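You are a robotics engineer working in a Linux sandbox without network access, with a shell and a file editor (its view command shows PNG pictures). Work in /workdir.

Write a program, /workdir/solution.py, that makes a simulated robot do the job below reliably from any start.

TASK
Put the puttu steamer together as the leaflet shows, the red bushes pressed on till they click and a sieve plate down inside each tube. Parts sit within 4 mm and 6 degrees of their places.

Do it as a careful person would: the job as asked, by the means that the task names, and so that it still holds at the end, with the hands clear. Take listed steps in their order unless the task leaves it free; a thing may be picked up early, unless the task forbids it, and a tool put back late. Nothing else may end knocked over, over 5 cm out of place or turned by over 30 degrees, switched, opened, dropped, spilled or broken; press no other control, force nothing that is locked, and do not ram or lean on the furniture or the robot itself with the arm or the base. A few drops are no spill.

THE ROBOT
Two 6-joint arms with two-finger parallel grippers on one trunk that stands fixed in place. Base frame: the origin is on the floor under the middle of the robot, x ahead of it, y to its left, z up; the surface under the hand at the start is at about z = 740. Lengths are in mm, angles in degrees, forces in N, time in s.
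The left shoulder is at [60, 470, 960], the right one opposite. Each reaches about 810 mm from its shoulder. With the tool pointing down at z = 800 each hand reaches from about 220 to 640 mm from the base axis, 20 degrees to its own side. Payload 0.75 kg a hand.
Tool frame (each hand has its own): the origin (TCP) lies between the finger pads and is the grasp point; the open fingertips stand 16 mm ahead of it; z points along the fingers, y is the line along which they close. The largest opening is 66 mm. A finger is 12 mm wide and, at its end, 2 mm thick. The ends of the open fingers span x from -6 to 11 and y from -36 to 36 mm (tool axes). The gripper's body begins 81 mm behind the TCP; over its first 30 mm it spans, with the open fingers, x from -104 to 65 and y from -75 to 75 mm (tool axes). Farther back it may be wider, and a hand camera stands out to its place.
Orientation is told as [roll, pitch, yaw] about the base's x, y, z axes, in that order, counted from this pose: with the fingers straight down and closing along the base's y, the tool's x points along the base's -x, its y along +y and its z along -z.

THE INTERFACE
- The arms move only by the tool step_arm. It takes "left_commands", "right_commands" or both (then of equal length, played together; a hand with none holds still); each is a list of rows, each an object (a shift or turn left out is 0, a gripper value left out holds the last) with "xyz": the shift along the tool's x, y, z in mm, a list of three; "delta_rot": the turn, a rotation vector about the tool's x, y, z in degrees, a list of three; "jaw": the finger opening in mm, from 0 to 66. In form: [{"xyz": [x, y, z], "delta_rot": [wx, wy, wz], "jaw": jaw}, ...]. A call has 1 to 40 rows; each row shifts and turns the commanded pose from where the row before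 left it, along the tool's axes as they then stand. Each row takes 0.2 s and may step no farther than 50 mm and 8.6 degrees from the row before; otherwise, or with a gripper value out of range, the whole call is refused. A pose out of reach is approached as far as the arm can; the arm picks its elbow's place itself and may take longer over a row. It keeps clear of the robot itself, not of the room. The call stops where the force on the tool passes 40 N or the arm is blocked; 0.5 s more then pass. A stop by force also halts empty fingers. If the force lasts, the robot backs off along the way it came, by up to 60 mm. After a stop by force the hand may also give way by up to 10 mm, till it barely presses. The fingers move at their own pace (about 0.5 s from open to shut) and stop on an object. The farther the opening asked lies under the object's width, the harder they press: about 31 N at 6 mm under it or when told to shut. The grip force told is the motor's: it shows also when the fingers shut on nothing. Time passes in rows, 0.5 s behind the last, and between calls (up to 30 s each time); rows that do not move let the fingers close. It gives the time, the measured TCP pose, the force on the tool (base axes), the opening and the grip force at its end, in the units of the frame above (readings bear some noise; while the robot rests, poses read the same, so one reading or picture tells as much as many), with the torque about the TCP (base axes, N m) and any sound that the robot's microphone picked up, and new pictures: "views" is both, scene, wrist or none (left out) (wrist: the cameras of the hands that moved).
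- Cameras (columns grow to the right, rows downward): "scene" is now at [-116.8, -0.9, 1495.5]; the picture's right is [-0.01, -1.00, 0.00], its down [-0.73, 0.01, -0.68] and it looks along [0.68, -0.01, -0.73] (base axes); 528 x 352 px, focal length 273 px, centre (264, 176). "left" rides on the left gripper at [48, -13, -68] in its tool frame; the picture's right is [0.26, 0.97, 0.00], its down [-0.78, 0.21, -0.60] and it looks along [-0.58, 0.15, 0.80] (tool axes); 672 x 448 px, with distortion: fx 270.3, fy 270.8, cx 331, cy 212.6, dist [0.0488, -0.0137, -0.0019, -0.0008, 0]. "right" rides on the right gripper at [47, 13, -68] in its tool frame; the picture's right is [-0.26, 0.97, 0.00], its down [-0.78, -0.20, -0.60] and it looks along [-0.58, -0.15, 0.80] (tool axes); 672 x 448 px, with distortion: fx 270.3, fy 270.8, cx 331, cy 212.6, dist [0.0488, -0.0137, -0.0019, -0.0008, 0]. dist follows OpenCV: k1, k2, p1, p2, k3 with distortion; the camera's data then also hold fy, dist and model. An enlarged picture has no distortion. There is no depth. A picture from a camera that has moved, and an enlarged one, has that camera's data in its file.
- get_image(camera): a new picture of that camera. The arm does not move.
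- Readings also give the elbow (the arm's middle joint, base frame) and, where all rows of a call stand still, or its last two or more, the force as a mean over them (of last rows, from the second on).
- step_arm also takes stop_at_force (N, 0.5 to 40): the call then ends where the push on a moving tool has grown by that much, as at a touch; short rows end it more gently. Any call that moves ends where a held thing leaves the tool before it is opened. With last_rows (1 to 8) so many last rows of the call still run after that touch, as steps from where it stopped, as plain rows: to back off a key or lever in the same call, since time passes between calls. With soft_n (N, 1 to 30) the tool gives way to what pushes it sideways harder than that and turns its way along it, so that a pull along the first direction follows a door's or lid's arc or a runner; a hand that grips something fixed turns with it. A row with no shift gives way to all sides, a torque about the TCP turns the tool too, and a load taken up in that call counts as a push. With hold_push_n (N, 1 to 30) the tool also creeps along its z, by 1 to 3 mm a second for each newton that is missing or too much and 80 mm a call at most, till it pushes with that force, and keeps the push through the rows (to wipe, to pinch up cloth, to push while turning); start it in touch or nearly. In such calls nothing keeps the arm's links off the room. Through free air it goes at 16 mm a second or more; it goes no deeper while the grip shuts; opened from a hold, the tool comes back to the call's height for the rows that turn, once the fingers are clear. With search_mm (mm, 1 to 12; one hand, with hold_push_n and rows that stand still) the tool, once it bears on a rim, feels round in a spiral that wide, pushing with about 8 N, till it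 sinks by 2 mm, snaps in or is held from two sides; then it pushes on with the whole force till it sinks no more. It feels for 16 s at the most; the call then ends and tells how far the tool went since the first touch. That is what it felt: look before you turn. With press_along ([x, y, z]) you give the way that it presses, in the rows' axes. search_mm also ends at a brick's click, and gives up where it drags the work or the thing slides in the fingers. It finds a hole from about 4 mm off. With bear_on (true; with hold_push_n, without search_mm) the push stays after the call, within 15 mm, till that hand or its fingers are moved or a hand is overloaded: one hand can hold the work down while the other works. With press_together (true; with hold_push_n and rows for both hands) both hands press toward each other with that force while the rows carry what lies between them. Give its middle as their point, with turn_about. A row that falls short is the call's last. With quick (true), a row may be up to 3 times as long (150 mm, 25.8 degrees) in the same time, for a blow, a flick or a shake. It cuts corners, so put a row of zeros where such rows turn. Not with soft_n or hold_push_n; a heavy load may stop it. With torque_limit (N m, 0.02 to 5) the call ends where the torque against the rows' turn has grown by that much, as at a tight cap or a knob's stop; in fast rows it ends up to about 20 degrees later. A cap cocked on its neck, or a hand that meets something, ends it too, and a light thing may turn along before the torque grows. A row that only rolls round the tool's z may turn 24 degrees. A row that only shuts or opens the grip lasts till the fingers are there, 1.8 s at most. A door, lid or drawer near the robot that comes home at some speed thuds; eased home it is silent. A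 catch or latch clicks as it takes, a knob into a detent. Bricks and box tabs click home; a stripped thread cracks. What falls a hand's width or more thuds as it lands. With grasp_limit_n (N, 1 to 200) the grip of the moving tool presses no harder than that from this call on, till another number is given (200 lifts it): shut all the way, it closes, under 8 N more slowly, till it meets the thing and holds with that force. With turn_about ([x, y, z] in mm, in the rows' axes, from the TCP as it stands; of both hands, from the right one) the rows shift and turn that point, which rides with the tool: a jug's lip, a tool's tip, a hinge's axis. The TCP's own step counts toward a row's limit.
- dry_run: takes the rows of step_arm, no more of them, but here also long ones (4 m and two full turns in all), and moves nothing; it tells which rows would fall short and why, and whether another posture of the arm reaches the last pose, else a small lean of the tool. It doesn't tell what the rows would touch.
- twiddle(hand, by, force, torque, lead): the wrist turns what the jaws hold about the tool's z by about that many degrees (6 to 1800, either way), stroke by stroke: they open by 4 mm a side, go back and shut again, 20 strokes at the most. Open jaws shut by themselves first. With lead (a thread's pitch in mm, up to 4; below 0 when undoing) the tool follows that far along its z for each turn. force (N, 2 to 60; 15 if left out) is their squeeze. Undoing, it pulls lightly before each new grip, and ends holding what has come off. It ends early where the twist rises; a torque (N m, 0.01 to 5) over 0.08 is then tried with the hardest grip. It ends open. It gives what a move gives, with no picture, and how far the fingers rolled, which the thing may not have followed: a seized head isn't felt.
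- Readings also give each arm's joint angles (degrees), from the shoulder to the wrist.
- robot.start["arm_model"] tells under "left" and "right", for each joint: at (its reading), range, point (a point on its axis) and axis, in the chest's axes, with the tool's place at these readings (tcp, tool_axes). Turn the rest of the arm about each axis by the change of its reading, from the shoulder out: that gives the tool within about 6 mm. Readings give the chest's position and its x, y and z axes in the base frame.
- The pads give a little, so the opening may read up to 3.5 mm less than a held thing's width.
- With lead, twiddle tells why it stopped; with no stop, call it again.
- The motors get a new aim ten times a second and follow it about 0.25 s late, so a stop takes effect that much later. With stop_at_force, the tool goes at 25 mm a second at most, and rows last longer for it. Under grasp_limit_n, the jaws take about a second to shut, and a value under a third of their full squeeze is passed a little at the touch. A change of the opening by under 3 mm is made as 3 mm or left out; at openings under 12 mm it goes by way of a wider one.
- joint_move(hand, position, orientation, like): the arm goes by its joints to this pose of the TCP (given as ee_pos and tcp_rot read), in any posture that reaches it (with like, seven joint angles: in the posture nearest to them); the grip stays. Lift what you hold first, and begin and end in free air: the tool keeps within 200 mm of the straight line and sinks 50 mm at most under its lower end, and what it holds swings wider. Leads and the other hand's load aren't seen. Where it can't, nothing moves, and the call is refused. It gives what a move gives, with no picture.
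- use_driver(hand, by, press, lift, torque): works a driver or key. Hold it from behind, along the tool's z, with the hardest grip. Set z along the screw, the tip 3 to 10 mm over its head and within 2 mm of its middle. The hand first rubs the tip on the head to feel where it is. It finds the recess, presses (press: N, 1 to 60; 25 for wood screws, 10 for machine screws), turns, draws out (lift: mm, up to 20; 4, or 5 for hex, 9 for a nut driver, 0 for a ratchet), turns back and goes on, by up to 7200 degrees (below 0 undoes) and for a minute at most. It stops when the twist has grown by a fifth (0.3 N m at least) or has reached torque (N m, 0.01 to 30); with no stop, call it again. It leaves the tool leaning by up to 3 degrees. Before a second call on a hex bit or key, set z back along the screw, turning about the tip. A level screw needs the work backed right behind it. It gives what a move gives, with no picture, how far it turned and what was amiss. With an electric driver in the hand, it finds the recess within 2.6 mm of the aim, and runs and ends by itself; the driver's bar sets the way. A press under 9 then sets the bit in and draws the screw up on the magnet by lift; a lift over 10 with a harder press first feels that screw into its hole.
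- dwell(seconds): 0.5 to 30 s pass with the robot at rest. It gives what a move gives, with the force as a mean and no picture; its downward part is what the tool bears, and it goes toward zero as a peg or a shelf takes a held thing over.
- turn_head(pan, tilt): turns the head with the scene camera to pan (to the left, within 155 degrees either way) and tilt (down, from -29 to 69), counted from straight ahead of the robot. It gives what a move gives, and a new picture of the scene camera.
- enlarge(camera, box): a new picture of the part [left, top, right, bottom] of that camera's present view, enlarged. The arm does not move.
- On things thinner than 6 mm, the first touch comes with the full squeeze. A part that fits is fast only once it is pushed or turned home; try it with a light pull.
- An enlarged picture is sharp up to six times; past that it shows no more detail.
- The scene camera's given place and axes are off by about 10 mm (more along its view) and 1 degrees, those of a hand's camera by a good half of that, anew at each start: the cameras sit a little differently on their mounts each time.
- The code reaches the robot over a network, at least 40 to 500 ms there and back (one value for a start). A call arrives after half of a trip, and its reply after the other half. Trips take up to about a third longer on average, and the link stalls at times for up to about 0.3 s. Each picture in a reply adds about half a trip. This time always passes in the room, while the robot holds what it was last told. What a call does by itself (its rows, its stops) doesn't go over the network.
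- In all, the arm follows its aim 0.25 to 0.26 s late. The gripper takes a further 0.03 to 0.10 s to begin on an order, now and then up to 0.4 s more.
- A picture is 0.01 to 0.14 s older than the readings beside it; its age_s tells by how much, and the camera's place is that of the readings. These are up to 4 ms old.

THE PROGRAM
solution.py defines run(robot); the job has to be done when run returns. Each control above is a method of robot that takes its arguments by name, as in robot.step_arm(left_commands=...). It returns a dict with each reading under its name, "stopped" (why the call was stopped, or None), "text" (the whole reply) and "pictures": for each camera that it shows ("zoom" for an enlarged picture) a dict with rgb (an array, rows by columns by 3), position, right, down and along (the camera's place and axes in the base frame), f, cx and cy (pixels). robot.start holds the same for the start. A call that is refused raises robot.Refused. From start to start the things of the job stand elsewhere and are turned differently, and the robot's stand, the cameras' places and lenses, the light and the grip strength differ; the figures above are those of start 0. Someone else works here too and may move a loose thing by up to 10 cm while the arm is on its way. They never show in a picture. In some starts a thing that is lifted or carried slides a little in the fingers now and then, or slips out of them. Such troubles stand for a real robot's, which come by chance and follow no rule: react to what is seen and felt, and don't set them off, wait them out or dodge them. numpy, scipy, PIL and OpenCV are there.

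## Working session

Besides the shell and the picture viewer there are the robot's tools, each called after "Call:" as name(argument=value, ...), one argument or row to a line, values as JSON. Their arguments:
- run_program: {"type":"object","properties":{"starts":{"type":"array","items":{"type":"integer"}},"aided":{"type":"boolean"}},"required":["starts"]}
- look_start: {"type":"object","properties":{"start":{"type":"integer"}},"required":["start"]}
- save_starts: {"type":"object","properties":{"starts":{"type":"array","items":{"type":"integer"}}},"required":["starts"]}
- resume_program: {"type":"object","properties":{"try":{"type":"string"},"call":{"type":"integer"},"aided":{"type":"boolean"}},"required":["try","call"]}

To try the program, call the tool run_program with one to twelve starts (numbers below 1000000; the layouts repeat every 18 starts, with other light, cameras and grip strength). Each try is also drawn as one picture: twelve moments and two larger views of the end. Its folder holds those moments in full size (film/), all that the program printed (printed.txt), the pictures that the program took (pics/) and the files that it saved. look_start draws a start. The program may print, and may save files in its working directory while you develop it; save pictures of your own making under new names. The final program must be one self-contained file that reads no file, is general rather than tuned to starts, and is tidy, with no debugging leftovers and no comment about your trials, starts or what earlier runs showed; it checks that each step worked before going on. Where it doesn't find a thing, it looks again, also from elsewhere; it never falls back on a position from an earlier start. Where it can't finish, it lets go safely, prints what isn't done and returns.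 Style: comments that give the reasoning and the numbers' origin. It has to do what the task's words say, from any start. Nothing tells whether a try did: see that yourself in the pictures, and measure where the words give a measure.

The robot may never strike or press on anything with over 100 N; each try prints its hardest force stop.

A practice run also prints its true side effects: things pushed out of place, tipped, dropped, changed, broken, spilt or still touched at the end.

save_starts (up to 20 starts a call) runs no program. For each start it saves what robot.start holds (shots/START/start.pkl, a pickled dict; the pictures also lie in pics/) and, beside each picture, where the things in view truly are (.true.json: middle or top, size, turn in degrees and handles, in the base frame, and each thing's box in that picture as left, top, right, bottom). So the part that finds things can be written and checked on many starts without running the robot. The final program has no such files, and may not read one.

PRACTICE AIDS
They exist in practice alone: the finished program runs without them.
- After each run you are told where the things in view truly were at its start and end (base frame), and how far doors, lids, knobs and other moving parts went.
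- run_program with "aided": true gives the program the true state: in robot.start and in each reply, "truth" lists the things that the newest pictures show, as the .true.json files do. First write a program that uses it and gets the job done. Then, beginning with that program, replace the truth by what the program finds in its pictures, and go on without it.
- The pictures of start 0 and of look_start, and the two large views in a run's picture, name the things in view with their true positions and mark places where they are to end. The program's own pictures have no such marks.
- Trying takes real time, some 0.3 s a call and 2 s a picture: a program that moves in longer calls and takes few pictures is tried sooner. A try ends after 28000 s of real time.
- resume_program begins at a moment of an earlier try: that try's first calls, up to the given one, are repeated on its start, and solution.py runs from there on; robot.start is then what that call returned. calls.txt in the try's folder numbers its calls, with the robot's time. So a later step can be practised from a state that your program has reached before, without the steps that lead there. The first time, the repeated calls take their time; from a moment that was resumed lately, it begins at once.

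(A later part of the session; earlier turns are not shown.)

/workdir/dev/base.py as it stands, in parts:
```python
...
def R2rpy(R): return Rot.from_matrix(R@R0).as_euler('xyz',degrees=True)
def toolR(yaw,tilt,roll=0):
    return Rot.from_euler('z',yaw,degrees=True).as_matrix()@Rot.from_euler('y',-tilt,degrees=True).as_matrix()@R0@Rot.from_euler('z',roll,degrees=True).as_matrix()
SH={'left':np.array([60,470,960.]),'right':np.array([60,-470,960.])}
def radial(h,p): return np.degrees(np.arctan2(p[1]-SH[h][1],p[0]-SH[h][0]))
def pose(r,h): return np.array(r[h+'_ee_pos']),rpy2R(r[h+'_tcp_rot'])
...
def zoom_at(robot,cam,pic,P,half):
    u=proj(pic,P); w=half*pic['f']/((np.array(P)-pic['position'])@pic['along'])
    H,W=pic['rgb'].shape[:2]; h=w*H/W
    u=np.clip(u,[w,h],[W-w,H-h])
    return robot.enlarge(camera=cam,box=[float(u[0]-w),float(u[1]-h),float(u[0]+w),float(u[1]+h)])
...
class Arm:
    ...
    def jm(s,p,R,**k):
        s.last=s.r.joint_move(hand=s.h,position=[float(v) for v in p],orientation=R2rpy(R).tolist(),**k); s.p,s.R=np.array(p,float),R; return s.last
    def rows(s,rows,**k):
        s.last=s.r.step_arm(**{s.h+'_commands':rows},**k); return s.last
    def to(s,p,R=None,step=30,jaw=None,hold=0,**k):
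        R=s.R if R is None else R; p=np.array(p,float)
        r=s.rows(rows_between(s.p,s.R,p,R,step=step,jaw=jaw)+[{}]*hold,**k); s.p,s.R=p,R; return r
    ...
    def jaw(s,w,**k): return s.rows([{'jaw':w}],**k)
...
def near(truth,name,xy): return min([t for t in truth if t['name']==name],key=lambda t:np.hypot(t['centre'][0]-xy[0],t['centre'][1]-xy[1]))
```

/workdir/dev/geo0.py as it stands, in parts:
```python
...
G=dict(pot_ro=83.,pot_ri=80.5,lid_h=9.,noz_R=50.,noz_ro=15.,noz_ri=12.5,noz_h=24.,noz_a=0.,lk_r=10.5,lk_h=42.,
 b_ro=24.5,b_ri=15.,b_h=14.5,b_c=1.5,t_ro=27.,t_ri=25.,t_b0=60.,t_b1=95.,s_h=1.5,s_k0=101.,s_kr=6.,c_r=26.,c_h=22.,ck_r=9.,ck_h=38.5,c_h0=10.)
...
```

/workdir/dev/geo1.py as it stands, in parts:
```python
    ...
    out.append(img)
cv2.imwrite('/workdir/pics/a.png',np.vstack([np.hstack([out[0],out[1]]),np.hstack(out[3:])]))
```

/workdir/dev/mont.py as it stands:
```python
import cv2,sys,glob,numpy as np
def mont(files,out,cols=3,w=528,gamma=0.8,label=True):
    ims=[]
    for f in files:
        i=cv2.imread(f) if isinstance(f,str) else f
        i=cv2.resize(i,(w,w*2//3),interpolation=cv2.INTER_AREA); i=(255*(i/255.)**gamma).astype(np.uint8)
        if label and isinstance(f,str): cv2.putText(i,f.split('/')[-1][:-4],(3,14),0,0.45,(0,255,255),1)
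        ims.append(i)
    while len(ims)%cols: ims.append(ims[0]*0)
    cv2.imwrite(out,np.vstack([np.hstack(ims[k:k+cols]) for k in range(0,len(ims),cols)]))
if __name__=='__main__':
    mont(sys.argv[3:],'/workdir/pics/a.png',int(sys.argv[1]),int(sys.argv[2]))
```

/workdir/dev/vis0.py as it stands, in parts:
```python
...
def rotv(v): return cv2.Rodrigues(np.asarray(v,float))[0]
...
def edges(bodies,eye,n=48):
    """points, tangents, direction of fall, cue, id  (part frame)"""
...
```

```bash
cd /workdir/dev; cat > kin0.py <<'E'
from vis0 import *
import sys
J=[0,1,3,4,5,6]
def fk(m,q):
    R=np.eye(3); t=np.zeros(3); ax=[];pt=[]
    for i,k in enumerate(J):
        a=np.array(m['axis'][k]); a=a/np.linalg.norm(a); p=np.array(m['point'][k]); ax.append(R@a); pt.append(R@p+t+[0,0,960])
        E=rotv(a*np.radians(q[i]-m['at'][k])); t=t+R@(p-E@p); R=R@E
    return R@np.array(m['tcp'])+t+[0,0,960],R@np.array(m['tool_axes']).T,np.array(ax),np.array(pt)
def grav(ax,pt,p,R):
    com=[(pt[1]+pt[2])/2,(pt[2]+pt[4])/2,p-110*R[:,2]-15*R[:,0]]; mass=[0.8,0.9,0.75]; tau=np.zeros(6)
    for i in range(6):
        for k,(c,mm) in enumerate(zip(com,mass)):
            if i<=(1,2,5)[k]: tau[i]+=ax[i]@np.cross(c-pt[i],[0,0,-9.81*mm])/1000
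    return tau
if __name__=='__main__':
 for s in (0,3,6):
  am,out=pickle.load(open(f'cams{s}.pkl','rb'))
  for h in('left','right'):
    O=[o for o in out if o['hand']==h and o['fit'][2]<1.0 and o['fit'][0]>90]; m=am[h]
    for o in O:
        p,R,o['ax'],o['pt']=fk(m,o['q'][J]); o['tau']=grav(o['ax'],o['pt'],p,R); o['fkerr']=p-o['p']
    print(s,h,len(O),'fk err',np.abs([o['fkerr'] for o in O]).max(0))
    for name,use in (('off',[1]*12+[0]*11),('off+base',[1]*15+[0]*8),('off+flex',[1]*12+[0]*3+[1]*4+[0]*4),('all',[1]*23)):
        use=np.array(use)
        def res(x):
            x=x*use; r=[]
            for o in O:
                dq=x[:6].copy(); dq[1:5]+=x[15:19]*o['tau'][1:5]+x[19:23]*np.tanh(o['tau'][1:5]/0.05)
                pos=o['pos0']+o['R']@x[6:9]; rot=o['rot0']@rotv(o['R']@np.radians(x[9:12])).T
                for i in range(5,-1,-1):
                    E=rotv(o['ax'][i]*np.radians(dq[i])); pos=o['pt'][i]+E@(pos-o['pt'][i]); rot=rot@E.T
                r.append(np.r_[pos+x[12:15]-o['pos'],np.degrees(cv2.Rodrigues(rot.T@o['rot'])[0].ravel())*4])
            return np.r_[np.ravel(r),x/10,(x[11])*2]
        r=least_squares(res,np.zeros(23),loss='cauchy',f_scale=1.5); x=r.x*use; e=np.abs(r.fun[:-24].reshape(-1,6))
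        print('  %-9s'%name,'med',np.median(e,0),'q',x[:6],'cam',x[6:12],'base',x[12:15] if use[12] else '','flex',x[15:19] if use[15] else '', x[19:] if use[19] else '')
E
python3 kin0.py
```

```text
0 left 16 fk err [0.5  0.5  0.63]
  off       med [0.57 0.31 0.63 0.51 0.63 0.24] q [-2.11 -1.67  1.57  5.87 -1.05 -2.95] cam [-11.47   1.38   5.25   0.14   0.15   0.01] base  flex  
  off+base  med [0.43 0.24 0.68 0.49 0.4  0.24] q [-1.8  -1.11  1.13  5.85 -1.2  -2.65] cam [-11.85   1.08   5.48   0.11   0.15   0.01] base [-0.39  4.04  1.87] flex  
  off+flex  med [0.54 0.23 0.63 0.48 0.36 0.28] q [-2.13 -2.43  2.78  5.88 -1.05 -2.95] cam [-11.6    1.44   5.93   0.14   0.15   0.01] base  flex [ 0.11 -0.35  0.88  0.69] 
  all       med [0.39 0.24 0.61 0.58 0.28 0.29] q [-1.82 -0.83  1.3   5.85 -1.19 -2.67] cam [-11.98   1.2    5.69   0.11   0.11   0.01] base [-0.42  3.77  1.12] flex [ 0.08 -0.46 -0.93  0.73] [-0.83  1.4   0.14  0.04]
0 right 20 fk err [0.45 0.47 0.56]
  off       med [0.94 0.84 0.67 0.92 0.51 0.42] q [ 0.14  0.29 -0.01 -0.24 -0.52 -3.65] cam [-0.58  2.22  3.93  0.6   0.39 -0.02] base  flex  
  off+base  med [0.76 0.32 0.63 0.76 0.42 0.3 ] q [-0.26  0.38  0.14 -0.22 -0.75 -4.05] cam [-0.2   1.77  5.69  0.55  0.42 -0.01] base [-2.48  2.16  3.24] flex  
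  off+flex  med [0.96 0.87 0.66 0.8  0.59 0.46] q [ 0.14  0.24 -0.22 -0.25 -0.49 -3.65] cam [-0.66  2.21  4.49  0.57  0.35 -0.02] base  flex [ 0.    0.04 -0.08  0.46] 
  all       med [0.62 0.31 0.57 0.61 0.43 0.33] q [-0.26  0.14 -0.15 -0.25 -0.68 -4.06] cam [-0.38  1.83  6.22  0.51  0.34 -0.01] base [-2.53  2.31  2.96] flex [ 0.01  0.11 -0.07  0.09] [ 0.14 -0.15  0.1   0.12]
3 left 21 fk err [0.41 0.47 0.67]
  off       med [1.05 1.25 1.12 0.37 0.95 0.25] q [ 0.6   1.05 -1.6  -2.98  2.8  -3.52] cam [ 8.07  1.04 -4.47  0.12  0.21 -0.02] base  flex  
  off+base  med [0.64 0.49 0.48 0.24 0.79 0.15] q [ 0.86 -0.    0.36 -3.03  1.97 -3.19] cam [ 9.33 -0.46 -3.73  0.13  0.14 -0.  ] base [ 6.8  -4.05  3.67] flex  
  off+flex  med [1.16 1.51 0.83 0.66 0.86 0.26] q [ 0.58  1.55 -2.43 -2.98  2.75 -3.54] cam [ 8.31  0.94 -4.73  0.15  0.21 -0.02] base  flex [-0.08  0.22 -0.02  0.05] 
  all       med [0.67 0.51 0.55 0.32 0.58 0.25] q [ 0.87 -0.07  0.12 -3.04  1.82 -3.18] cam [ 9.21 -0.48 -3.14  0.15  0.14 -0.  ] base [ 6.88 -4.16  4.02] flex [0.01 0.04 0.6  0.28] [-0.07  0.12 -0.02  0.13]
3 right 22 fk err [0.5  0.49 0.73]
  off       med [1.23 1.1  2.31 0.57 0.55 0.29] q [ 0.48  2.67 -2.72 -2.82  3.2   2.23] cam [ 6.25 -4.48 -3.11 -0.18  0.09  0.03] base  flex  
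  off+base  med [0.58 0.77 0.5  0.38 0.48 0.24] q [ 0.98  0.76 -0.52 -2.86  2.96  2.75] cam [ 6.02 -3.68  0.89 -0.21  0.09  0.02] base [10.06  3.12  2.21] flex  
  off+flex  med [1.34 1.12 0.68 0.8  0.69 0.25] q [ 0.46  3.85 -3.49 -2.8   3.1   2.22] cam [ 6.32 -4.23 -4.26 -0.19  0.2   0.03] base  flex [-0.2   0.25 -0.38 -1.1 ] 
  all       med [0.51 0.79 0.49 0.44 0.52 0.27] q [ 0.95  0.52 -0.34 -2.85  2.97  2.72] cam [ 6.06 -3.78  0.75 -0.21  0.1   0.02] base [9.41 2.88 2.5 ] flex [-0.03  0.02  0.83 -0.09] [ 0.52 -0.34 -0.03 -0.06]
6 left 17 fk err [0.52 0.24 0.68]
  off       med [0.93 1.06 0.8  0.62 0.48 0.29] q [ 0.67  0.42 -0.68 -1.8   0.47 -1.  ] cam [-15.2   -2.08  10.8   -0.33   0.26   0.02] base  flex  
  off+base  med [0.62 0.55 1.01 0.53 0.45 0.27] q [ 0.36  0.13 -0.11 -1.78  0.21 -1.32] cam [-14.93  -1.97  11.94  -0.3    0.25   0.01] base [-0.73 -2.93  2.07] flex  
  off+flex  med [0.83 1.01 0.88 0.45 0.48 0.28] q [ 0.66  0.53 -0.58 -1.8   0.42 -1.01] cam [-15.15  -2.1   10.81  -0.34   0.27   0.02] base  flex [-0.02 -0.03 -0.31  0.28] 
  all       med [0.59 0.63 1.   0.51 0.34 0.2 ] q [ 0.33  0.12 -0.03 -1.77  0.08 -1.34] cam [-15.04  -1.94  12.54  -0.31   0.2    0.01] base [-1.09 -2.71  3.  ] flex [-0.01 -0.02  0.12  0.46] [ 0.12 -0.03  0.01  0.03]
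6 right 20 fk err [0.44 0.48 0.62]
  off       med [0.55 0.62 0.57 0.57 0.67 0.22] q [ 0.67  0.19 -0.15 -1.42  0.23  4.38] cam [-1.17 -2.5  -3.88 -0.31 -0.09  0.01] base  flex  
  off+base  med [0.68 0.49 0.51 0.45 0.46 0.26] q [ 0.27  0.24 -0.15 -1.4   0.15  4.  ] cam [-0.97 -2.9  -3.87 -0.35 -0.07  0.01] base [-2.05  2.51  0.47] flex  
  off+flex  med [0.58 0.67 0.52 0.45 0.58 0.21] q [ 0.66  0.57  0.32 -1.39  0.04  4.39] cam [-0.84 -2.52 -4.92 -0.28  0.02  0.01] base  flex [-0.06 -0.11 -1.55 -0.4 ] 
  all       med [0.56 0.42 0.47 0.41 0.53 0.24] q [ 0.23  0.49 -0.27 -1.37  0.11  3.97] cam [-0.94 -2.98 -4.76 -0.32 -0.01  0.01] base [-3.27  1.85  0.37] flex [-0.08  0.04 -1.57 -0.34] [ 0.49 -0.27  0.08 -0.01]
```

```bash
cd /workdir
cat dev/base.py - > solution.py <<'E'
J=[0,1,3,4,5,6]
def rotv(v): return cv2.Rodrigues(np.asarray(v,float))[0]
def fk(m,q):
    R=np.eye(3); t=np.zeros(3)
    for i,k in enumerate(J):
        a=np.array(m['axis'][k]); a=a/np.linalg.norm(a); p=np.array(m['point'][k])
        E=rotv(a*np.radians(q[i]-m['at'][k])); t=t+R@(p-E@p); R=R@E
    u,_,vt=np.linalg.svd(R@np.array(m['tool_axes']).T)
    return R@np.array(m['tcp'])+t+[0,0,960],u@vt
def run(robot):
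    s=robot.start; A={h:Arm(robot,h) for h in SH}; log=[]
    rng=np.random.default_rng(1)
    for h in SH:
        a=A[h]; oh='left' if h=='right' else 'right'; o=A[oh]; sg=1 if h=='left' else -1; m=s['arm_model'][h]
        o.jm([230,-sg*480,1150],toolR(0,0))
        for p,tilt,roll in (([300,sg*300,900],0,0),([420,sg*100,950],0,60),([420,0,1050],40,0),([450,-sg*80,950],50,0)):
            r=a.jm(p,toolR(radial(h,p),tilt,roll),like=[0,0,0,90,0,60,0]); q0=np.array(r[h+'_joint angles'])[J]; qc=q0.copy()
            for i in range(26):
                if i%3!=2: qc=q0+np.clip(qc-q0+rng.choice([-1,1],6)*rng.choice([.15,.3,.6,1.2,2.4],6),-3,3)
                P,R=fk(m,qc); r=a.to(P,R)
                log.append(dict(h=h,i=i,qc=qc,cmd=(P,R),q=np.array(r[h+'_joint angles'])[J],pose=pose(r,h),F=r[h+'_wrist_force'],T=r[h+'_torque']))
    pickle.dump({'am':s['arm_model'],'log':log},open('log.pkl','wb'))
    a=A['right']; a.jm([230,-480,1150],toolR(0,0))
    a=A['left']
    for p in ([330,200,1000],[300,200,880]):
        a.jm(p,toolR(-150,10)); a.rows([{}],views='both')
E
```

```text
(no output)
```

Call:
run_program(
  starts=[0,3],
  aided=true,
)

```text
start 0: the program ran to its end; ended at 200 s after 223 calls; force stops 0; side effects: none; picture: runs/007_start0/film.png
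truly, at the start (base frame, mm): steamer pot middle [428.0, -15.0, 780.0], turned -97.0 degrees; nozzle lid middle [437.0, 246.0, 762.0], turned -6.0 degrees; puttu tube middle [633.0, -431.0, 803.0], turned -139.0 degrees; sieve plate middle [602.0, -107.0, 797.0], turned -65.0 degrees; vented cap middle [423.0, -475.0, 760.0], turned -76.0 degrees; puttu tube middle [489.0, -278.0, 803.0], turned 39.0 degrees; sieve plate middle [398.0, -309.0, 797.0], turned 66.0 degrees; vented cap middle [434.0, -184.0, 760.0], turned -171.0 degrees; puttu tube middle [308.0, -447.0, 803.0], turned -180.0 degrees; sieve plate middle [260.0, -289.0, 797.0], turned 99.0 degrees; vented cap middle [251.0, -45.0, 760.0], turned 167.0 degrees; rubber bush middle [230.0, 175.0, 747.0], turned -178.0 degrees; rubber bush middle [265.0, 52.0, 747.0], turned 95.0 degrees; rubber bush middle [267.0, 408.0, 747.0], turned 168.0 degrees; leaflet middle [667.0, 292.0, 873.0], turned -85.0 degrees
truly, at the end (base frame, mm): steamer pot middle [428.0, -15.0, 780.0], turned -97.0 degrees; nozzle lid middle [437.0, 246.0, 762.0], turned -6.0 degrees; puttu tube middle [633.0, -431.0, 803.0], turned -139.0 degrees; sieve plate middle [602.0, -107.0, 797.0], turned -65.0 degrees; vented cap middle [423.0, -475.0, 760.0], turned -76.0 degrees; puttu tube middle [489.0, -278.0, 803.0], turned 39.0 degrees; sieve plate middle [398.0, -309.0, 797.0], turned 66.0 degrees; vented cap middle [434.0, -184.0, 760.0], turned -171.0 degrees; puttu tube middle [308.0, -447.0, 803.0], turned -180.0 degrees; sieve plate middle [260.0, -289.0, 797.0], turned 99.0 degrees; vented cap middle [251.0, -45.0, 760.0], turned 167.0 degrees; rubber bush middle [230.0, 175.0, 747.0], turned -178.0 degrees; rubber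 bush middle [265.0, 52.0, 747.0], turned 95.0 degrees; rubber bush middle [267.0, 408.0, 747.0], turned 168.0 degrees; leaflet middle [667.0, 292.0, 873.0], turned -85.0 degrees

start 3: the program ran to its end; ended at 213 s after 223 calls; force stops 0; side effects: none; picture: runs/007_start3/film.png
truly, at the start (base frame, mm): steamer pot middle [380.0, 67.0, 780.0], turned 101.0 degrees; nozzle lid middle [430.0, 333.0, 762.0], turned -21.0 degrees; puttu tube middle [617.0, -10.0, 803.0], turned -162.0 degrees; sieve plate middle [453.0, -354.0, 797.0], turned 4.0 degrees; vented cap middle [495.0, -149.0, 760.0], turned -166.0 degrees; puttu tube middle [387.0, -157.0, 803.0], turned -150.0 degrees; sieve plate middle [322.0, -258.0, 797.0], turned -27.0 degrees; vented cap middle [513.0, -263.0, 760.0], turned -19.0 degrees; puttu tube middle [717.0, -130.0, 803.0], turned 32.0 degrees; sieve plate middle [257.0, -379.0, 797.0], turned 4.0 degrees; vented cap middle [343.0, -403.0, 760.0], turned -23.0 degrees; rubber bush middle [272.0, 220.0, 747.0], turned 8.0 degrees; rubber bush middle [273.0, 294.0, 747.0], turned 105.0 degrees; rubber bush middle [236.0, 405.0, 747.0], turned 24.0 degrees; leaflet middle [700.0, 278.0, 873.0], turned -97.0 degrees
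truly, at the end (base frame, mm): steamer pot middle [380.0, 67.0, 780.0], turned 101.0 degrees; nozzle lid middle [430.0, 333.0, 762.0], turned -21.0 degrees; puttu tube middle [617.0, -10.0, 803.0], turned -162.0 degrees; sieve plate middle [453.0, -354.0, 797.0], turned 4.0 degrees; vented cap middle [495.0, -149.0, 760.0], turned -166.0 degrees; puttu tube middle [387.0, -157.0, 803.0], turned -150.0 degrees; sieve plate middle [322.0, -258.0, 797.0], turned -27.0 degrees; vented cap middle [513.0, -263.0, 760.0], turned -19.0 degrees; puttu tube middle [717.0, -130.0, 803.0], turned 32.0 degrees; sieve plate middle [257.0, -379.0, 797.0], turned 4.0 degrees; vented cap middle [343.0, -403.0, 760.0], turned -23.0 degrees; rubber bush middle [272.0, 220.0, 747.0], turned 8.0 degrees; rubber bush middle [273.0, 294.0, 747.0], turned 105.0 degrees; rubber bush middle [236.0, 405.0, 747.0], turned 24.0 degrees; leaflet middle [700.0, 278.0, 873.0], turned -97.0 degrees
```

```bash
cd /workdir/dev; cat > fr.py <<'E'
from kin0 import *
def plot(panels,cols,w=265,h=190):
    ims=[]
    for title,x,y in panels:
        im=np.full((h,w,3),255,np.uint8); lo,hi=y.min()-.05,y.max()+.05; xm=np.abs(x).max()+.01
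        cv2.line(im,(w//2,0),(w//2,h),(200,200,200)); y0=int(h-1-(0-lo)/(hi-lo)*(h-20)); cv2.line(im,(0,y0),(w,y0),(200,200,200))
        for a,b in zip(x,y): cv2.circle(im,(int(w/2+np.sign(a)*np.sqrt(abs(a)/xm)*(w/2-5)),int(h-1-(b-lo)/(hi-lo)*(h-20))),2,(200,0,0),-1)
        cv2.putText(im,f'{title} [{lo:.2f},{hi:.2f}]',(2,12),0,0.42,(0,0,0)); cv2.rectangle(im,(0,0),(w-1,h-1),(0,0,0)); ims.append(im)
    cv2.imwrite('/workdir/pics/a.png',np.vstack([np.hstack(ims[k:k+cols]) for k in range(0,len(ims),cols)]))
def qfit(m,d):
    p,R=d['pose']
    def res(q):
        P,Q,_,_=fk(m,q); return np.r_[(P-p)/0.1,np.degrees(cv2.Rodrigues(Q@R.T)[0].ravel())/0.05,(q-d['q'])/0.05]
    return least_squares(res,d['q']).x
if __name__=='__main__':
  pan=[]
  for s in(0,3):
    D=pickle.load(open(f'/workdir/runs/007_start{s}/log.pkl','rb'))
    for b in range(8):
        L=D['log'][b*26:b*26+26]; m=D['am'][L[0]['h']]; q=np.array([qfit(m,d) for d in L]); qc=np.array([d['qc'] for d in L]); e=qc-q; dq=np.diff(q,axis=0)
        p,R,ax,pt=fk(m,q[0]); tau=grav(ax,pt,p,R)
        mv=np.abs(dq)>0.12
        hi=np.array([np.median(e[1:,j][mv[:,j]&(dq[:,j]>0)]) for j in range(6)]); lo=np.array([np.median(e[1:,j][mv[:,j]&(dq[:,j]<0)]) for j in range(6)])
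        print(s,L[0]['h'][0],'tau',tau[[1,2,4]],'sag',(hi+lo)/2,'band',(hi-lo)/2)
        if s==0 and b in(0,2,3,7): pan+=[(f'b{b} j{j}',dq[:,j],e[1:,j]) for j in range(6)]
  plot(pan,6)
E
python3 fr.py 2>/dev/null
```

```text
0 l tau [4.18 2.9  0.08] sag [-0.03 -0.92 -0.13 -0.02  0.02 -0.03] band [ 0.16  0.81  0.35  0.1   0.24 -0.05]
0 l tau [8.02 3.6  0.08] sag [ 0.11 -1.25 -0.37  0.08 -0.22  0.1 ] band [ 0.18  0.91 -0.07  0.11  0.21  0.19]
0 l tau [7.51 3.99 0.48] sag [-0.01 -1.36 -0.41 -0.07 -0.23  0.03] band [0.19 1.   0.36 0.13 0.32 0.02]
0 l tau [8.65 3.94 0.57] sag [ 0.05 -1.58 -0.32 -0.06 -0.14  0.04] band [ 0.13  1.15  0.4  -0.19  0.11 -0.16]
0 r tau [3.96 3.11 0.11] sag [-0.05 -1.1  -0.36  0.06  0.   -0.02] band [ 0.19  0.23  0.4   0.08  0.23 -0.  ]
0 r tau [8.   3.5  0.02] sag [ 0.12 -1.46 -0.48 -0.05 -0.06  0.03] band [0.15 1.14 0.41 0.13 0.05 0.23]
0 r tau [7.57 3.99 0.48] sag [ 0.04   nan -0.26  0.1  -0.14  0.04] band [0.24  nan 0.12 0.2  0.   0.09]
0 r tau [8.71 3.92 0.56] sag [-0.01 -1.74 -0.36 -0.03 -0.28 -0.01] band [ 0.2   1.02  0.36  0.12 -0.03  0.1 ]
3 l tau [4.13 2.9  0.09] sag [-0.   -0.98 -0.34  0.07  0.05 -0.04] band [0.12 0.78 0.42 0.07 0.12 0.16]
3 l tau [8.04 3.6  0.08] sag [ 0.03 -1.82  0.29 -0.02 -0.21  0.02] band [0.12 1.29 0.19 0.18 0.05 0.3 ]
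3 l tau [7.53 3.98 0.48] sag [ 0.03 -1.64 -0.45 -0.09 -0.06 -0.03] band [ 0.16  1.29  0.24  0.17  0.19 -0.01]
3 l tau [8.65 3.95 0.57] sag [-0.15 -1.38 -0.8   0.13  0.27 -0.22] band [ 0.15  1.3   0.5  -0.18  0.28 -0.05]
3 r tau [3.95 3.1  0.12] sag [-0.04 -0.93 -0.26  0.04  0.06 -0.07] band [0.09 0.84 0.45 0.11 0.13 0.27]
3 r tau [8.02 3.5  0.03] sag [ 0.03 -1.82 -0.05  0.01  0.   -0.02] band [0.22 1.09 0.13 0.14 0.02 0.1 ]
3 r tau [7.54 3.99 0.48] sag [ 0.08   nan -0.43 -0.1  -0.23  0.16] band [0.13  nan 0.55 0.02 0.17 0.12]
3 r tau [8.72 3.91 0.55] sag [-0.01 -1.77 -0.54 -0.16 -0.26  0.24] band [ 0.15  1.15  0.1  -0.    0.14  0.09]
```

View /workdir/pics/a.png

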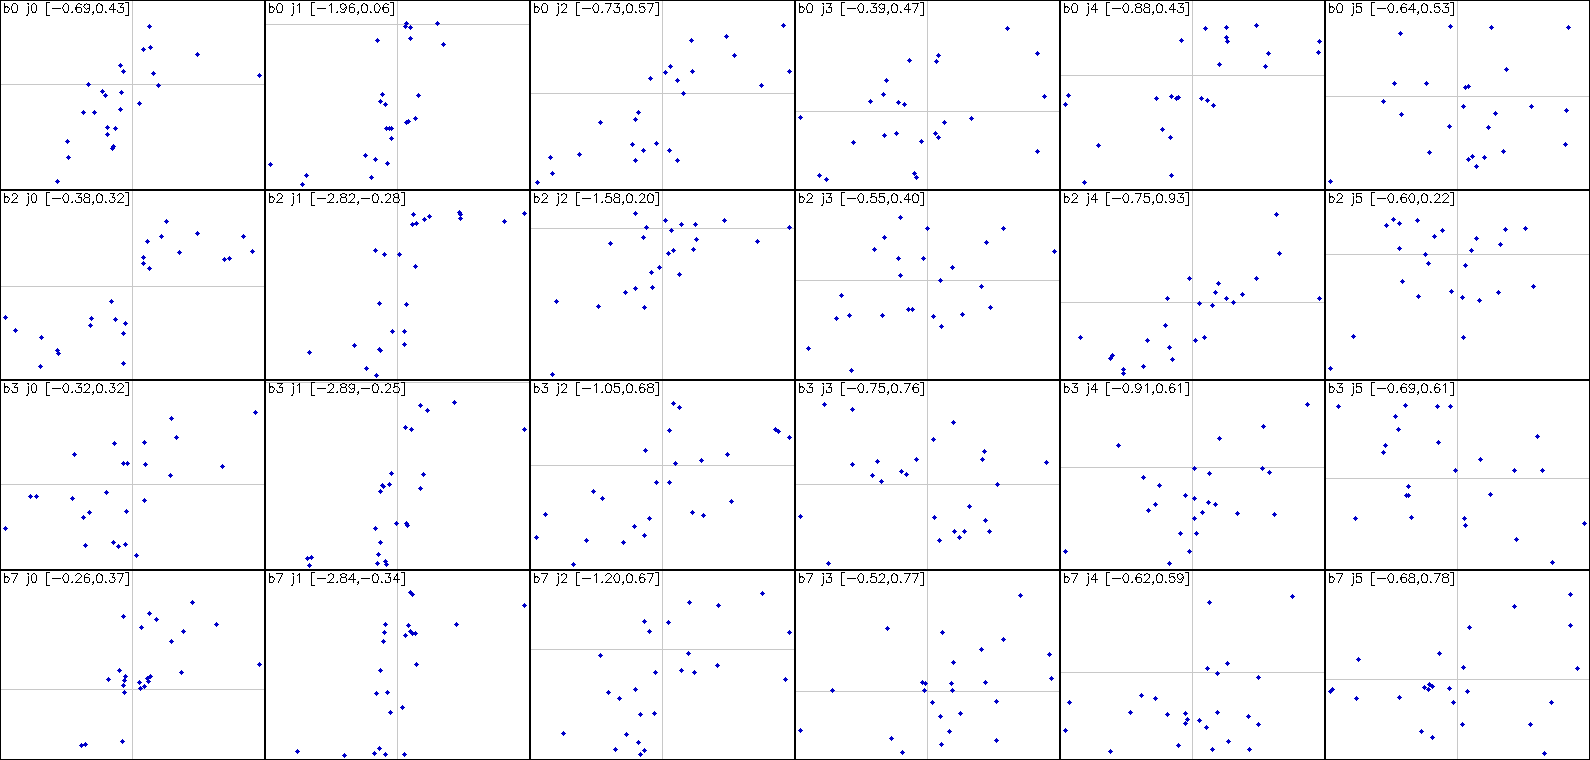

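```bash
cd /workdir/dev; cat > fr2.py <<'E'
from fr import *
D=pickle.load(open(f'/workdir/runs/007_start0/log.pkl','rb'))
for b in (2,):
    L=D['log'][b*26:b*26+26]; m=D['am'][L[0]['h']]; q=np.array([qfit(m,d) for d in L]); qc=np.array([d['qc'] for d in L]); e=qc-q
    for i in range(1,26): print('dqc',qc[i]-qc[i-1],'dq',q[i]-q[i-1],'e',e[i],'raw',qc[i]-L[i]['q'])
E
python3 fr2.py
```

```text
dqc [ 1.2  -1.2   2.4   0.3   0.6  -0.15] dq [ 1.44 -0.04  1.79 -0.28  0.66  0.73] e [ 0.12 -1.7   0.02  0.24  0.24 -0.15] raw [ 0.1  -1.7   0.    0.25  0.25 -0.15]
dqc [0. 0. 0. 0. 0. 0.] dq [ 0.04  0.01  0.13 -0.11 -0.    0.06] e [ 0.08 -1.71 -0.11  0.35  0.25 -0.22] raw [ 0.1  -1.7  -0.1   0.35  0.25 -0.25]
dqc [-1.2 -0.6 -0.3 -0.6  2.4 -2.4] dq [-0.86  0.01 -0.   -0.42  2.6  -2.07] e [-0.26 -2.31 -0.41  0.18  0.04 -0.55] raw [-0.3  -2.3  -0.4   0.15  0.05 -0.55]
dqc [-1.2   2.4  -0.3   2.4  -2.4   0.15] dq [-1.25  0.42 -0.08  2.41 -2.02 -0.2 ] e [-0.21 -0.33 -0.63  0.16 -0.34 -0.2 ] raw [-0.2  -0.3  -0.6   0.15 -0.35 -0.2 ]
dqc [0. 0. 0. 0. 0. 0.] dq [-0.01  0.03 -0.01  0.09 -0.12  0.  ] e [-0.19 -0.36 -0.62  0.07 -0.22 -0.2 ] raw [-0.2  -0.3  -0.6   0.05 -0.25 -0.2 ]
dqc [-2.4  -0.6   0.15 -0.3  -1.2  -0.3 ] dq [-2.47 -0.05 -0.31  0.03 -0.76 -0.65] e [-0.13 -0.91 -0.16 -0.26 -0.66  0.14] raw [-0.1  -0.9  -0.15 -0.25 -0.65  0.1 ]
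dqc [ 0.6  -1.2   0.15 -1.2   0.6   0.15] dq [ 0.33  0.01  0.01 -1.24 -0.1   0.24] e [ 0.14 -2.12 -0.02 -0.21  0.04  0.05] raw [ 0.1  -2.1   0.   -0.25  0.05  0.05]
dqc [0. 0. 0. 0. 0. 0.] dq [ 0.02 -0.   -0.03 -0.05  0.06  0.03] e [ 0.12 -2.11  0.01 -0.16 -0.02  0.02] raw [ 0.1  -2.1   0.   -0.15 -0.05  0.05]
dqc [-0.3  -0.3   0.15  0.15 -0.3  -0.15] dq [-0.04 -0.04  0.12  0.18  0.02 -0.13] e [-0.14 -2.38  0.04 -0.19 -0.35  0.  ] raw [-0.1  -2.4   0.05 -0.2  -0.35  0.  ]
dqc [-0.3  -0.9  -0.15 -0.3  -1.2  -0.15] dq [-0.27 -0.86  0.11 -0.3  -1.02 -0.11] e [-0.16 -2.42 -0.22 -0.2  -0.52 -0.04] raw [-0.2  -2.4  -0.2  -0.2  -0.55 -0.05]
dqc [0. 0. 0. 0. 0. 0.] dq [-0.01 -0.03  0.01 -0.03 -0.08  0.01] e [-0.15 -2.39 -0.23 -0.16 -0.44 -0.05] raw [-0.2  -2.4  -0.2  -0.2  -0.45 -0.05]
dqc [ 0.6  2.4  0.3 -1.2 -1.2 -0.3] dq [ 0.17  0.43 -0.08 -0.86 -1.09 -0.52] e [ 0.27 -0.42  0.15 -0.5  -0.55  0.17] raw [ 0.3  -0.4   0.2  -0.5  -0.55  0.15]
dqc [ 0.6  -2.4  -0.6  -0.6  -0.15 -0.15] dq [ 0.65 -0.05  0.03 -0.91 -0.33 -0.07] e [ 0.22 -2.77 -0.48 -0.2  -0.37  0.09] raw [ 0.2 -2.8 -0.5 -0.2 -0.4  0.1]
dqc [0. 0. 0. 0. 0. 0.] dq [ 0.03 -0.11 -0.01  0.01  0.   -0.03] e [ 0.19 -2.67 -0.47 -0.2  -0.37  0.12] raw [ 0.2 -2.7 -0.5 -0.2 -0.4  0.1]
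dqc [ 0.15  0.15 -2.4   0.6   2.4  -0.15] dq [ 0.13 -0.2  -1.34  0.43  1.15 -0.2 ] e [ 0.21 -2.32 -1.53 -0.03  0.88  0.17] raw [ 0.25 -2.35 -1.5   0.    0.9   0.15]
dqc [ 1.2   2.4   2.4   1.2  -0.6  -1.95] dq [ 1.29  0.44  1.01  0.87  0.28 -1.39] e [ 0.12 -0.36 -0.13  0.3   0.   -0.39] raw [ 0.15 -0.35 -0.1   0.3  -0.   -0.4 ]
dqc [0. 0. 0. 0. 0. 0.] dq [ 0.02  0.08 -0.04 -0.    0.01  0.01] e [ 0.1  -0.44 -0.09  0.3  -0.   -0.4 ] raw [ 0.15 -0.45 -0.1   0.3  -0.   -0.4 ]
dqc [-1.2   0.15  0.6   0.15  0.3   0.  ] dq [-0.83  0.11  0.42  0.6   0.1  -0.43] e [-0.28 -0.4   0.09 -0.15  0.19  0.03] raw [-0.25 -0.4   0.1  -0.15  0.2   0.  ]
dqc [-1.35  1.2   0.    0.15 -1.2   0.  ] dq [-1.29  1.26  0.   -0.13 -0.38  0.21] e [-0.33 -0.46  0.09  0.13 -0.63 -0.18] raw [-0.3 -0.5  0.1  0.1 -0.6 -0.2]
dqc [0. 0. 0. 0. 0. 0.] dq [-0.01  0.04  0.04 -0.   -0.06 -0.01] e [-0.32 -0.5   0.04  0.13 -0.56 -0.18] raw [-0.3 -0.5  0.   0.1 -0.6 -0.2]
dqc [ 2.4 -0.6 -0.3  0.6 -0.9  0.6] dq [ 1.87  0.03  0.    0.51 -0.76  0.3 ] e [ 0.21 -1.14 -0.26  0.22 -0.7   0.12] raw [ 0.2 -1.1 -0.2  0.2 -0.7  0.1]
dqc [-0.6   0.15 -0.6  -0.3   2.4   0.6 ] dq [-0.26 -0.02 -0.03 -0.11  1.21  0.6 ] e [-0.13 -0.97 -0.83  0.03  0.49  0.13] raw [-0.1  -0.95 -0.8  -0.    0.5   0.1 ]
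dqc [0. 0. 0. 0. 0. 0.] dq [-0.07  0.   -0.16  0.02  0.4   0.05] e [-0.06 -0.97 -0.67  0.    0.08  0.08] raw [-0.1  -0.95 -0.6  -0.    0.1   0.1 ]
dqc [ 2.4   2.4  -0.6  -1.2   0.15 -0.6 ] dq [ 2.19  1.78 -0.46 -1.11  0.19 -0.39] e [ 0.15 -0.35 -0.81 -0.08  0.05 -0.13] raw [ 0.1  -0.35 -0.8  -0.1   0.05 -0.1 ]
dqc [-2.4  -0.15 -1.2  -2.4   0.15 -0.15] dq [-2.07  0.02 -1.25 -2.1   0.09 -0.43] e [-0.18 -0.52 -0.76 -0.38  0.11  0.15] raw [-0.2  -0.5  -0.8  -0.4   0.1   0.15]
```

```bash
cd /workdir; cat dev/base.py - > solution.py <<'E'
def run(robot):
    s=robot.start; A={h:Arm(robot,h) for h in SH}
    A['left'].jm([230,480,1150],toolR(0,0)); a=A['right']; h='right'
    p=np.array([420,-50,1000.]); R=toolR(radial(h,p),25); a.jm(p,R)
    def show(tag,L): L=np.array(L); print(tag,'mean',L.mean(0)-np.r_[p,R2rpy(R)],'sd',L.std(0),'| z',L[:,2])
    def rd(r): return np.r_[r[h+'_ee_pos'],r[h+'_tcp_rot']]
    a.to(p+[0,0,40]); a.to(p)
    show('tiny',[rd(a.rows([{'xyz':[0.01*(-1)**i,0,0]}])) for i in range(8)])
    show('tinyrot',[rd(a.rows([{'delta_rot':[0.01*(-1)**i,0,0]}])) for i in range(8)])
    L=[]
    for i in range(8): a.to(p+[0,0,40]); L.append(rd(a.to(p,step=5)))
    show('updown',L)
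    L=[]
    for i in range(8): a.to(p+[0,0,40],R@Rot.from_euler('z',5,degrees=True).as_matrix()); L.append(rd(a.to(p,R,step=5,hold=2)))
    show('updownrot',L)
    a.to(p+[0,0,40]); a.to(p)
    for i in range(10): print(rd(a.to(a.p-[0,0,2]))-np.r_[a.p,R2rpy(R)])
    # close views of the parts
    th=s['truth']; log=[]
    for name,xy in (('vented cap',(434,-184)),('sieve plate',(398,-309)),('puttu tube',(489,-278)),('rubber bush',(265,52)),('steamer pot',(428,-15))):
        t=near(th,name,xy); c=np.array(t['centre'])
        for tilt,back,z in ((-12,-45,905),(25,40,905)):
            yaw=radial(h,c); u=np.array([np.cos(np.radians(yaw)),np.sin(np.radians(yaw)),0])
            if tilt<0 and name in('rubber bush','steamer pot'): tilt,back,z=0,40,930
            if tilt>0: back={'puttu tube':70,'sieve plate':70}.get(name,110)
            P=np.r_[(c-back*u)[:2],z]
            try: a.jm(P+[0,0,30],toolR(yaw,tilt),like=[0,0,0,90,0,60,0])
            except robot.Refused: continue
            r=a.to(P,hold=2,views='wrist'); pic=r['pictures'][h]
            z=zoom_at(robot,h,pic,c,{'steamer pot':150,'puttu tube':105,'sieve plate':95}.get(name,60))
            log.append(dict(name=name,r={k:v for k,v in r.items() if k!='pictures'},pic=pic,zoom=z['pictures']['zoom']))
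            a.to(P+[0,0,60])
    fing=[]
    for h in SH:
        a=A[h]; sg=1 if h=='left' else -1
        a.jm([400,sg*250,1150],toolR(0,70))
        for w in (66,55,40,20,0):
            r=a.rows([{'jaw':w},{},{}],views='wrist'); fing.append((h,r[h+'_gripper_width'],pose(r,h),r['pictures'][h]))
        a.jaw(66); a.jm([230,sg*480,1150],toolR(0,0))
    pickle.dump((log,fing),open('log.pkl','wb'))
E
```

```text
(no output)
```

Call:
run_program(
  starts=[0],
  aided=true,
)

```text
start 0: the program ran to its end; ended at 154 s after 120 calls; force stops 0; side effects: none; picture: runs/008_start0/film.png
truly, at the start (base frame, mm): steamer pot middle [428.0, -15.0, 780.0], turned -97.0 degrees; nozzle lid middle [437.0, 246.0, 762.0], turned -6.0 degrees; puttu tube middle [633.0, -431.0, 803.0], turned -139.0 degrees; sieve plate middle [602.0, -107.0, 797.0], turned -65.0 degrees; vented cap middle [423.0, -475.0, 760.0], turned -76.0 degrees; puttu tube middle [489.0, -278.0, 803.0], turned 39.0 degrees; sieve plate middle [398.0, -309.0, 797.0], turned 66.0 degrees; vented cap middle [434.0, -184.0, 760.0], turned -171.0 degrees; puttu tube middle [308.0, -447.0, 803.0], turned -180.0 degrees; sieve plate middle [260.0, -289.0, 797.0], turned 99.0 degrees; vented cap middle [251.0, -45.0, 760.0], turned 167.0 degrees; rubber bush middle [230.0, 175.0, 747.0], turned -178.0 degrees; rubber bush middle [265.0, 52.0, 747.0], turned 95.0 degrees; rubber bush middle [267.0, 408.0, 747.0], turned 168.0 degrees; leaflet middle [667.0, 292.0, 873.0], turned -85.0 degrees
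truly, at the end (base frame, mm): steamer pot middle [428.0, -15.0, 780.0], turned -97.0 degrees; nozzle lid middle [437.0, 246.0, 762.0], turned -6.0 degrees; puttu tube middle [633.0, -431.0, 803.0], turned -139.0 degrees; sieve plate middle [602.0, -107.0, 797.0], turned -65.0 degrees; vented cap middle [423.0, -475.0, 760.0], turned -76.0 degrees; puttu tube middle [489.0, -278.0, 803.0], turned 39.0 degrees; sieve plate middle [398.0, -309.0, 797.0], turned 66.0 degrees; vented cap middle [434.0, -184.0, 760.0], turned -171.0 degrees; puttu tube middle [308.0, -447.0, 803.0], turned -180.0 degrees; sieve plate middle [260.0, -289.0, 797.0], turned 99.0 degrees; vented cap middle [251.0, -45.0, 760.0], turned 167.0 degrees; rubber bush middle [230.0, 175.0, 747.0], turned -178.0 degrees; rubber bush middle [265.0, 52.0, 747.0], turned 95.0 degrees; rubber bush middle [267.0, 408.0, 747.0], turned 168.0 degrees
tiny mean [-0.9  -1.02 -6.55  0.1   0.86 -0.2 ] sd [0.21 0.1  0.66 0.   0.05 0.  ] | z [994.6 994.3 993.7 993.4 993.2 993.  992.8 992.6]
tinyrot mean [-1.34 -1.16 -8.02  0.1   1.   -0.2 ] sd [0.07 0.13 0.25 0.   0.   0.  ] | z [992.4 992.2 992.1 992.1 991.9 991.8 991.7 991.6]
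updown mean [ 0.42 -0.21 -3.99  0.07  0.74 -0.1 ] sd [0.65 0.43 1.51 0.04 0.1  0.05] | z [994.  994.4 996.  995.2 996.8 997.5 995.4 998.8]
updownrot mean [ 0.16  0.29 -3.71  0.04  1.   -0.05] sd [0.47 0.48 1.06 0.09 0.12 0.21] | z [994.8 996.5 997.7 997.4 996.1 996.1 997.1 994.6]
[-0.2  0.4 -4.1 -0.2  1.1  0.4]
[-0.2  0.4 -2.7 -0.2  1.   0.4]
[-0.6 -0.5 -5.1 -0.2  1.2  0.4]
[-0.6 -0.3 -4.3 -0.2  1.1  0.4]
[-0.5 -0.3 -3.2 -0.2  1.   0.4]
[-0.1  0.1 -1.3 -0.2  0.8  0.4]
[-0.2  0.  -0.9 -0.2  0.8  0.4]
[-0.2 -0.1 -0.6 -0.2  0.7  0.4]
[-0.1  0.   1.1 -0.2  0.7  0.4]
[ 0.1  0.3  1.7 -0.2  0.5  0.4]
```

```bash
cd /workdir/runs/008_start0/pics; python3 /workdir/dev/mont.py 3 528 $(ls *zoom.png | head -9)
```

```text
(no output)
```

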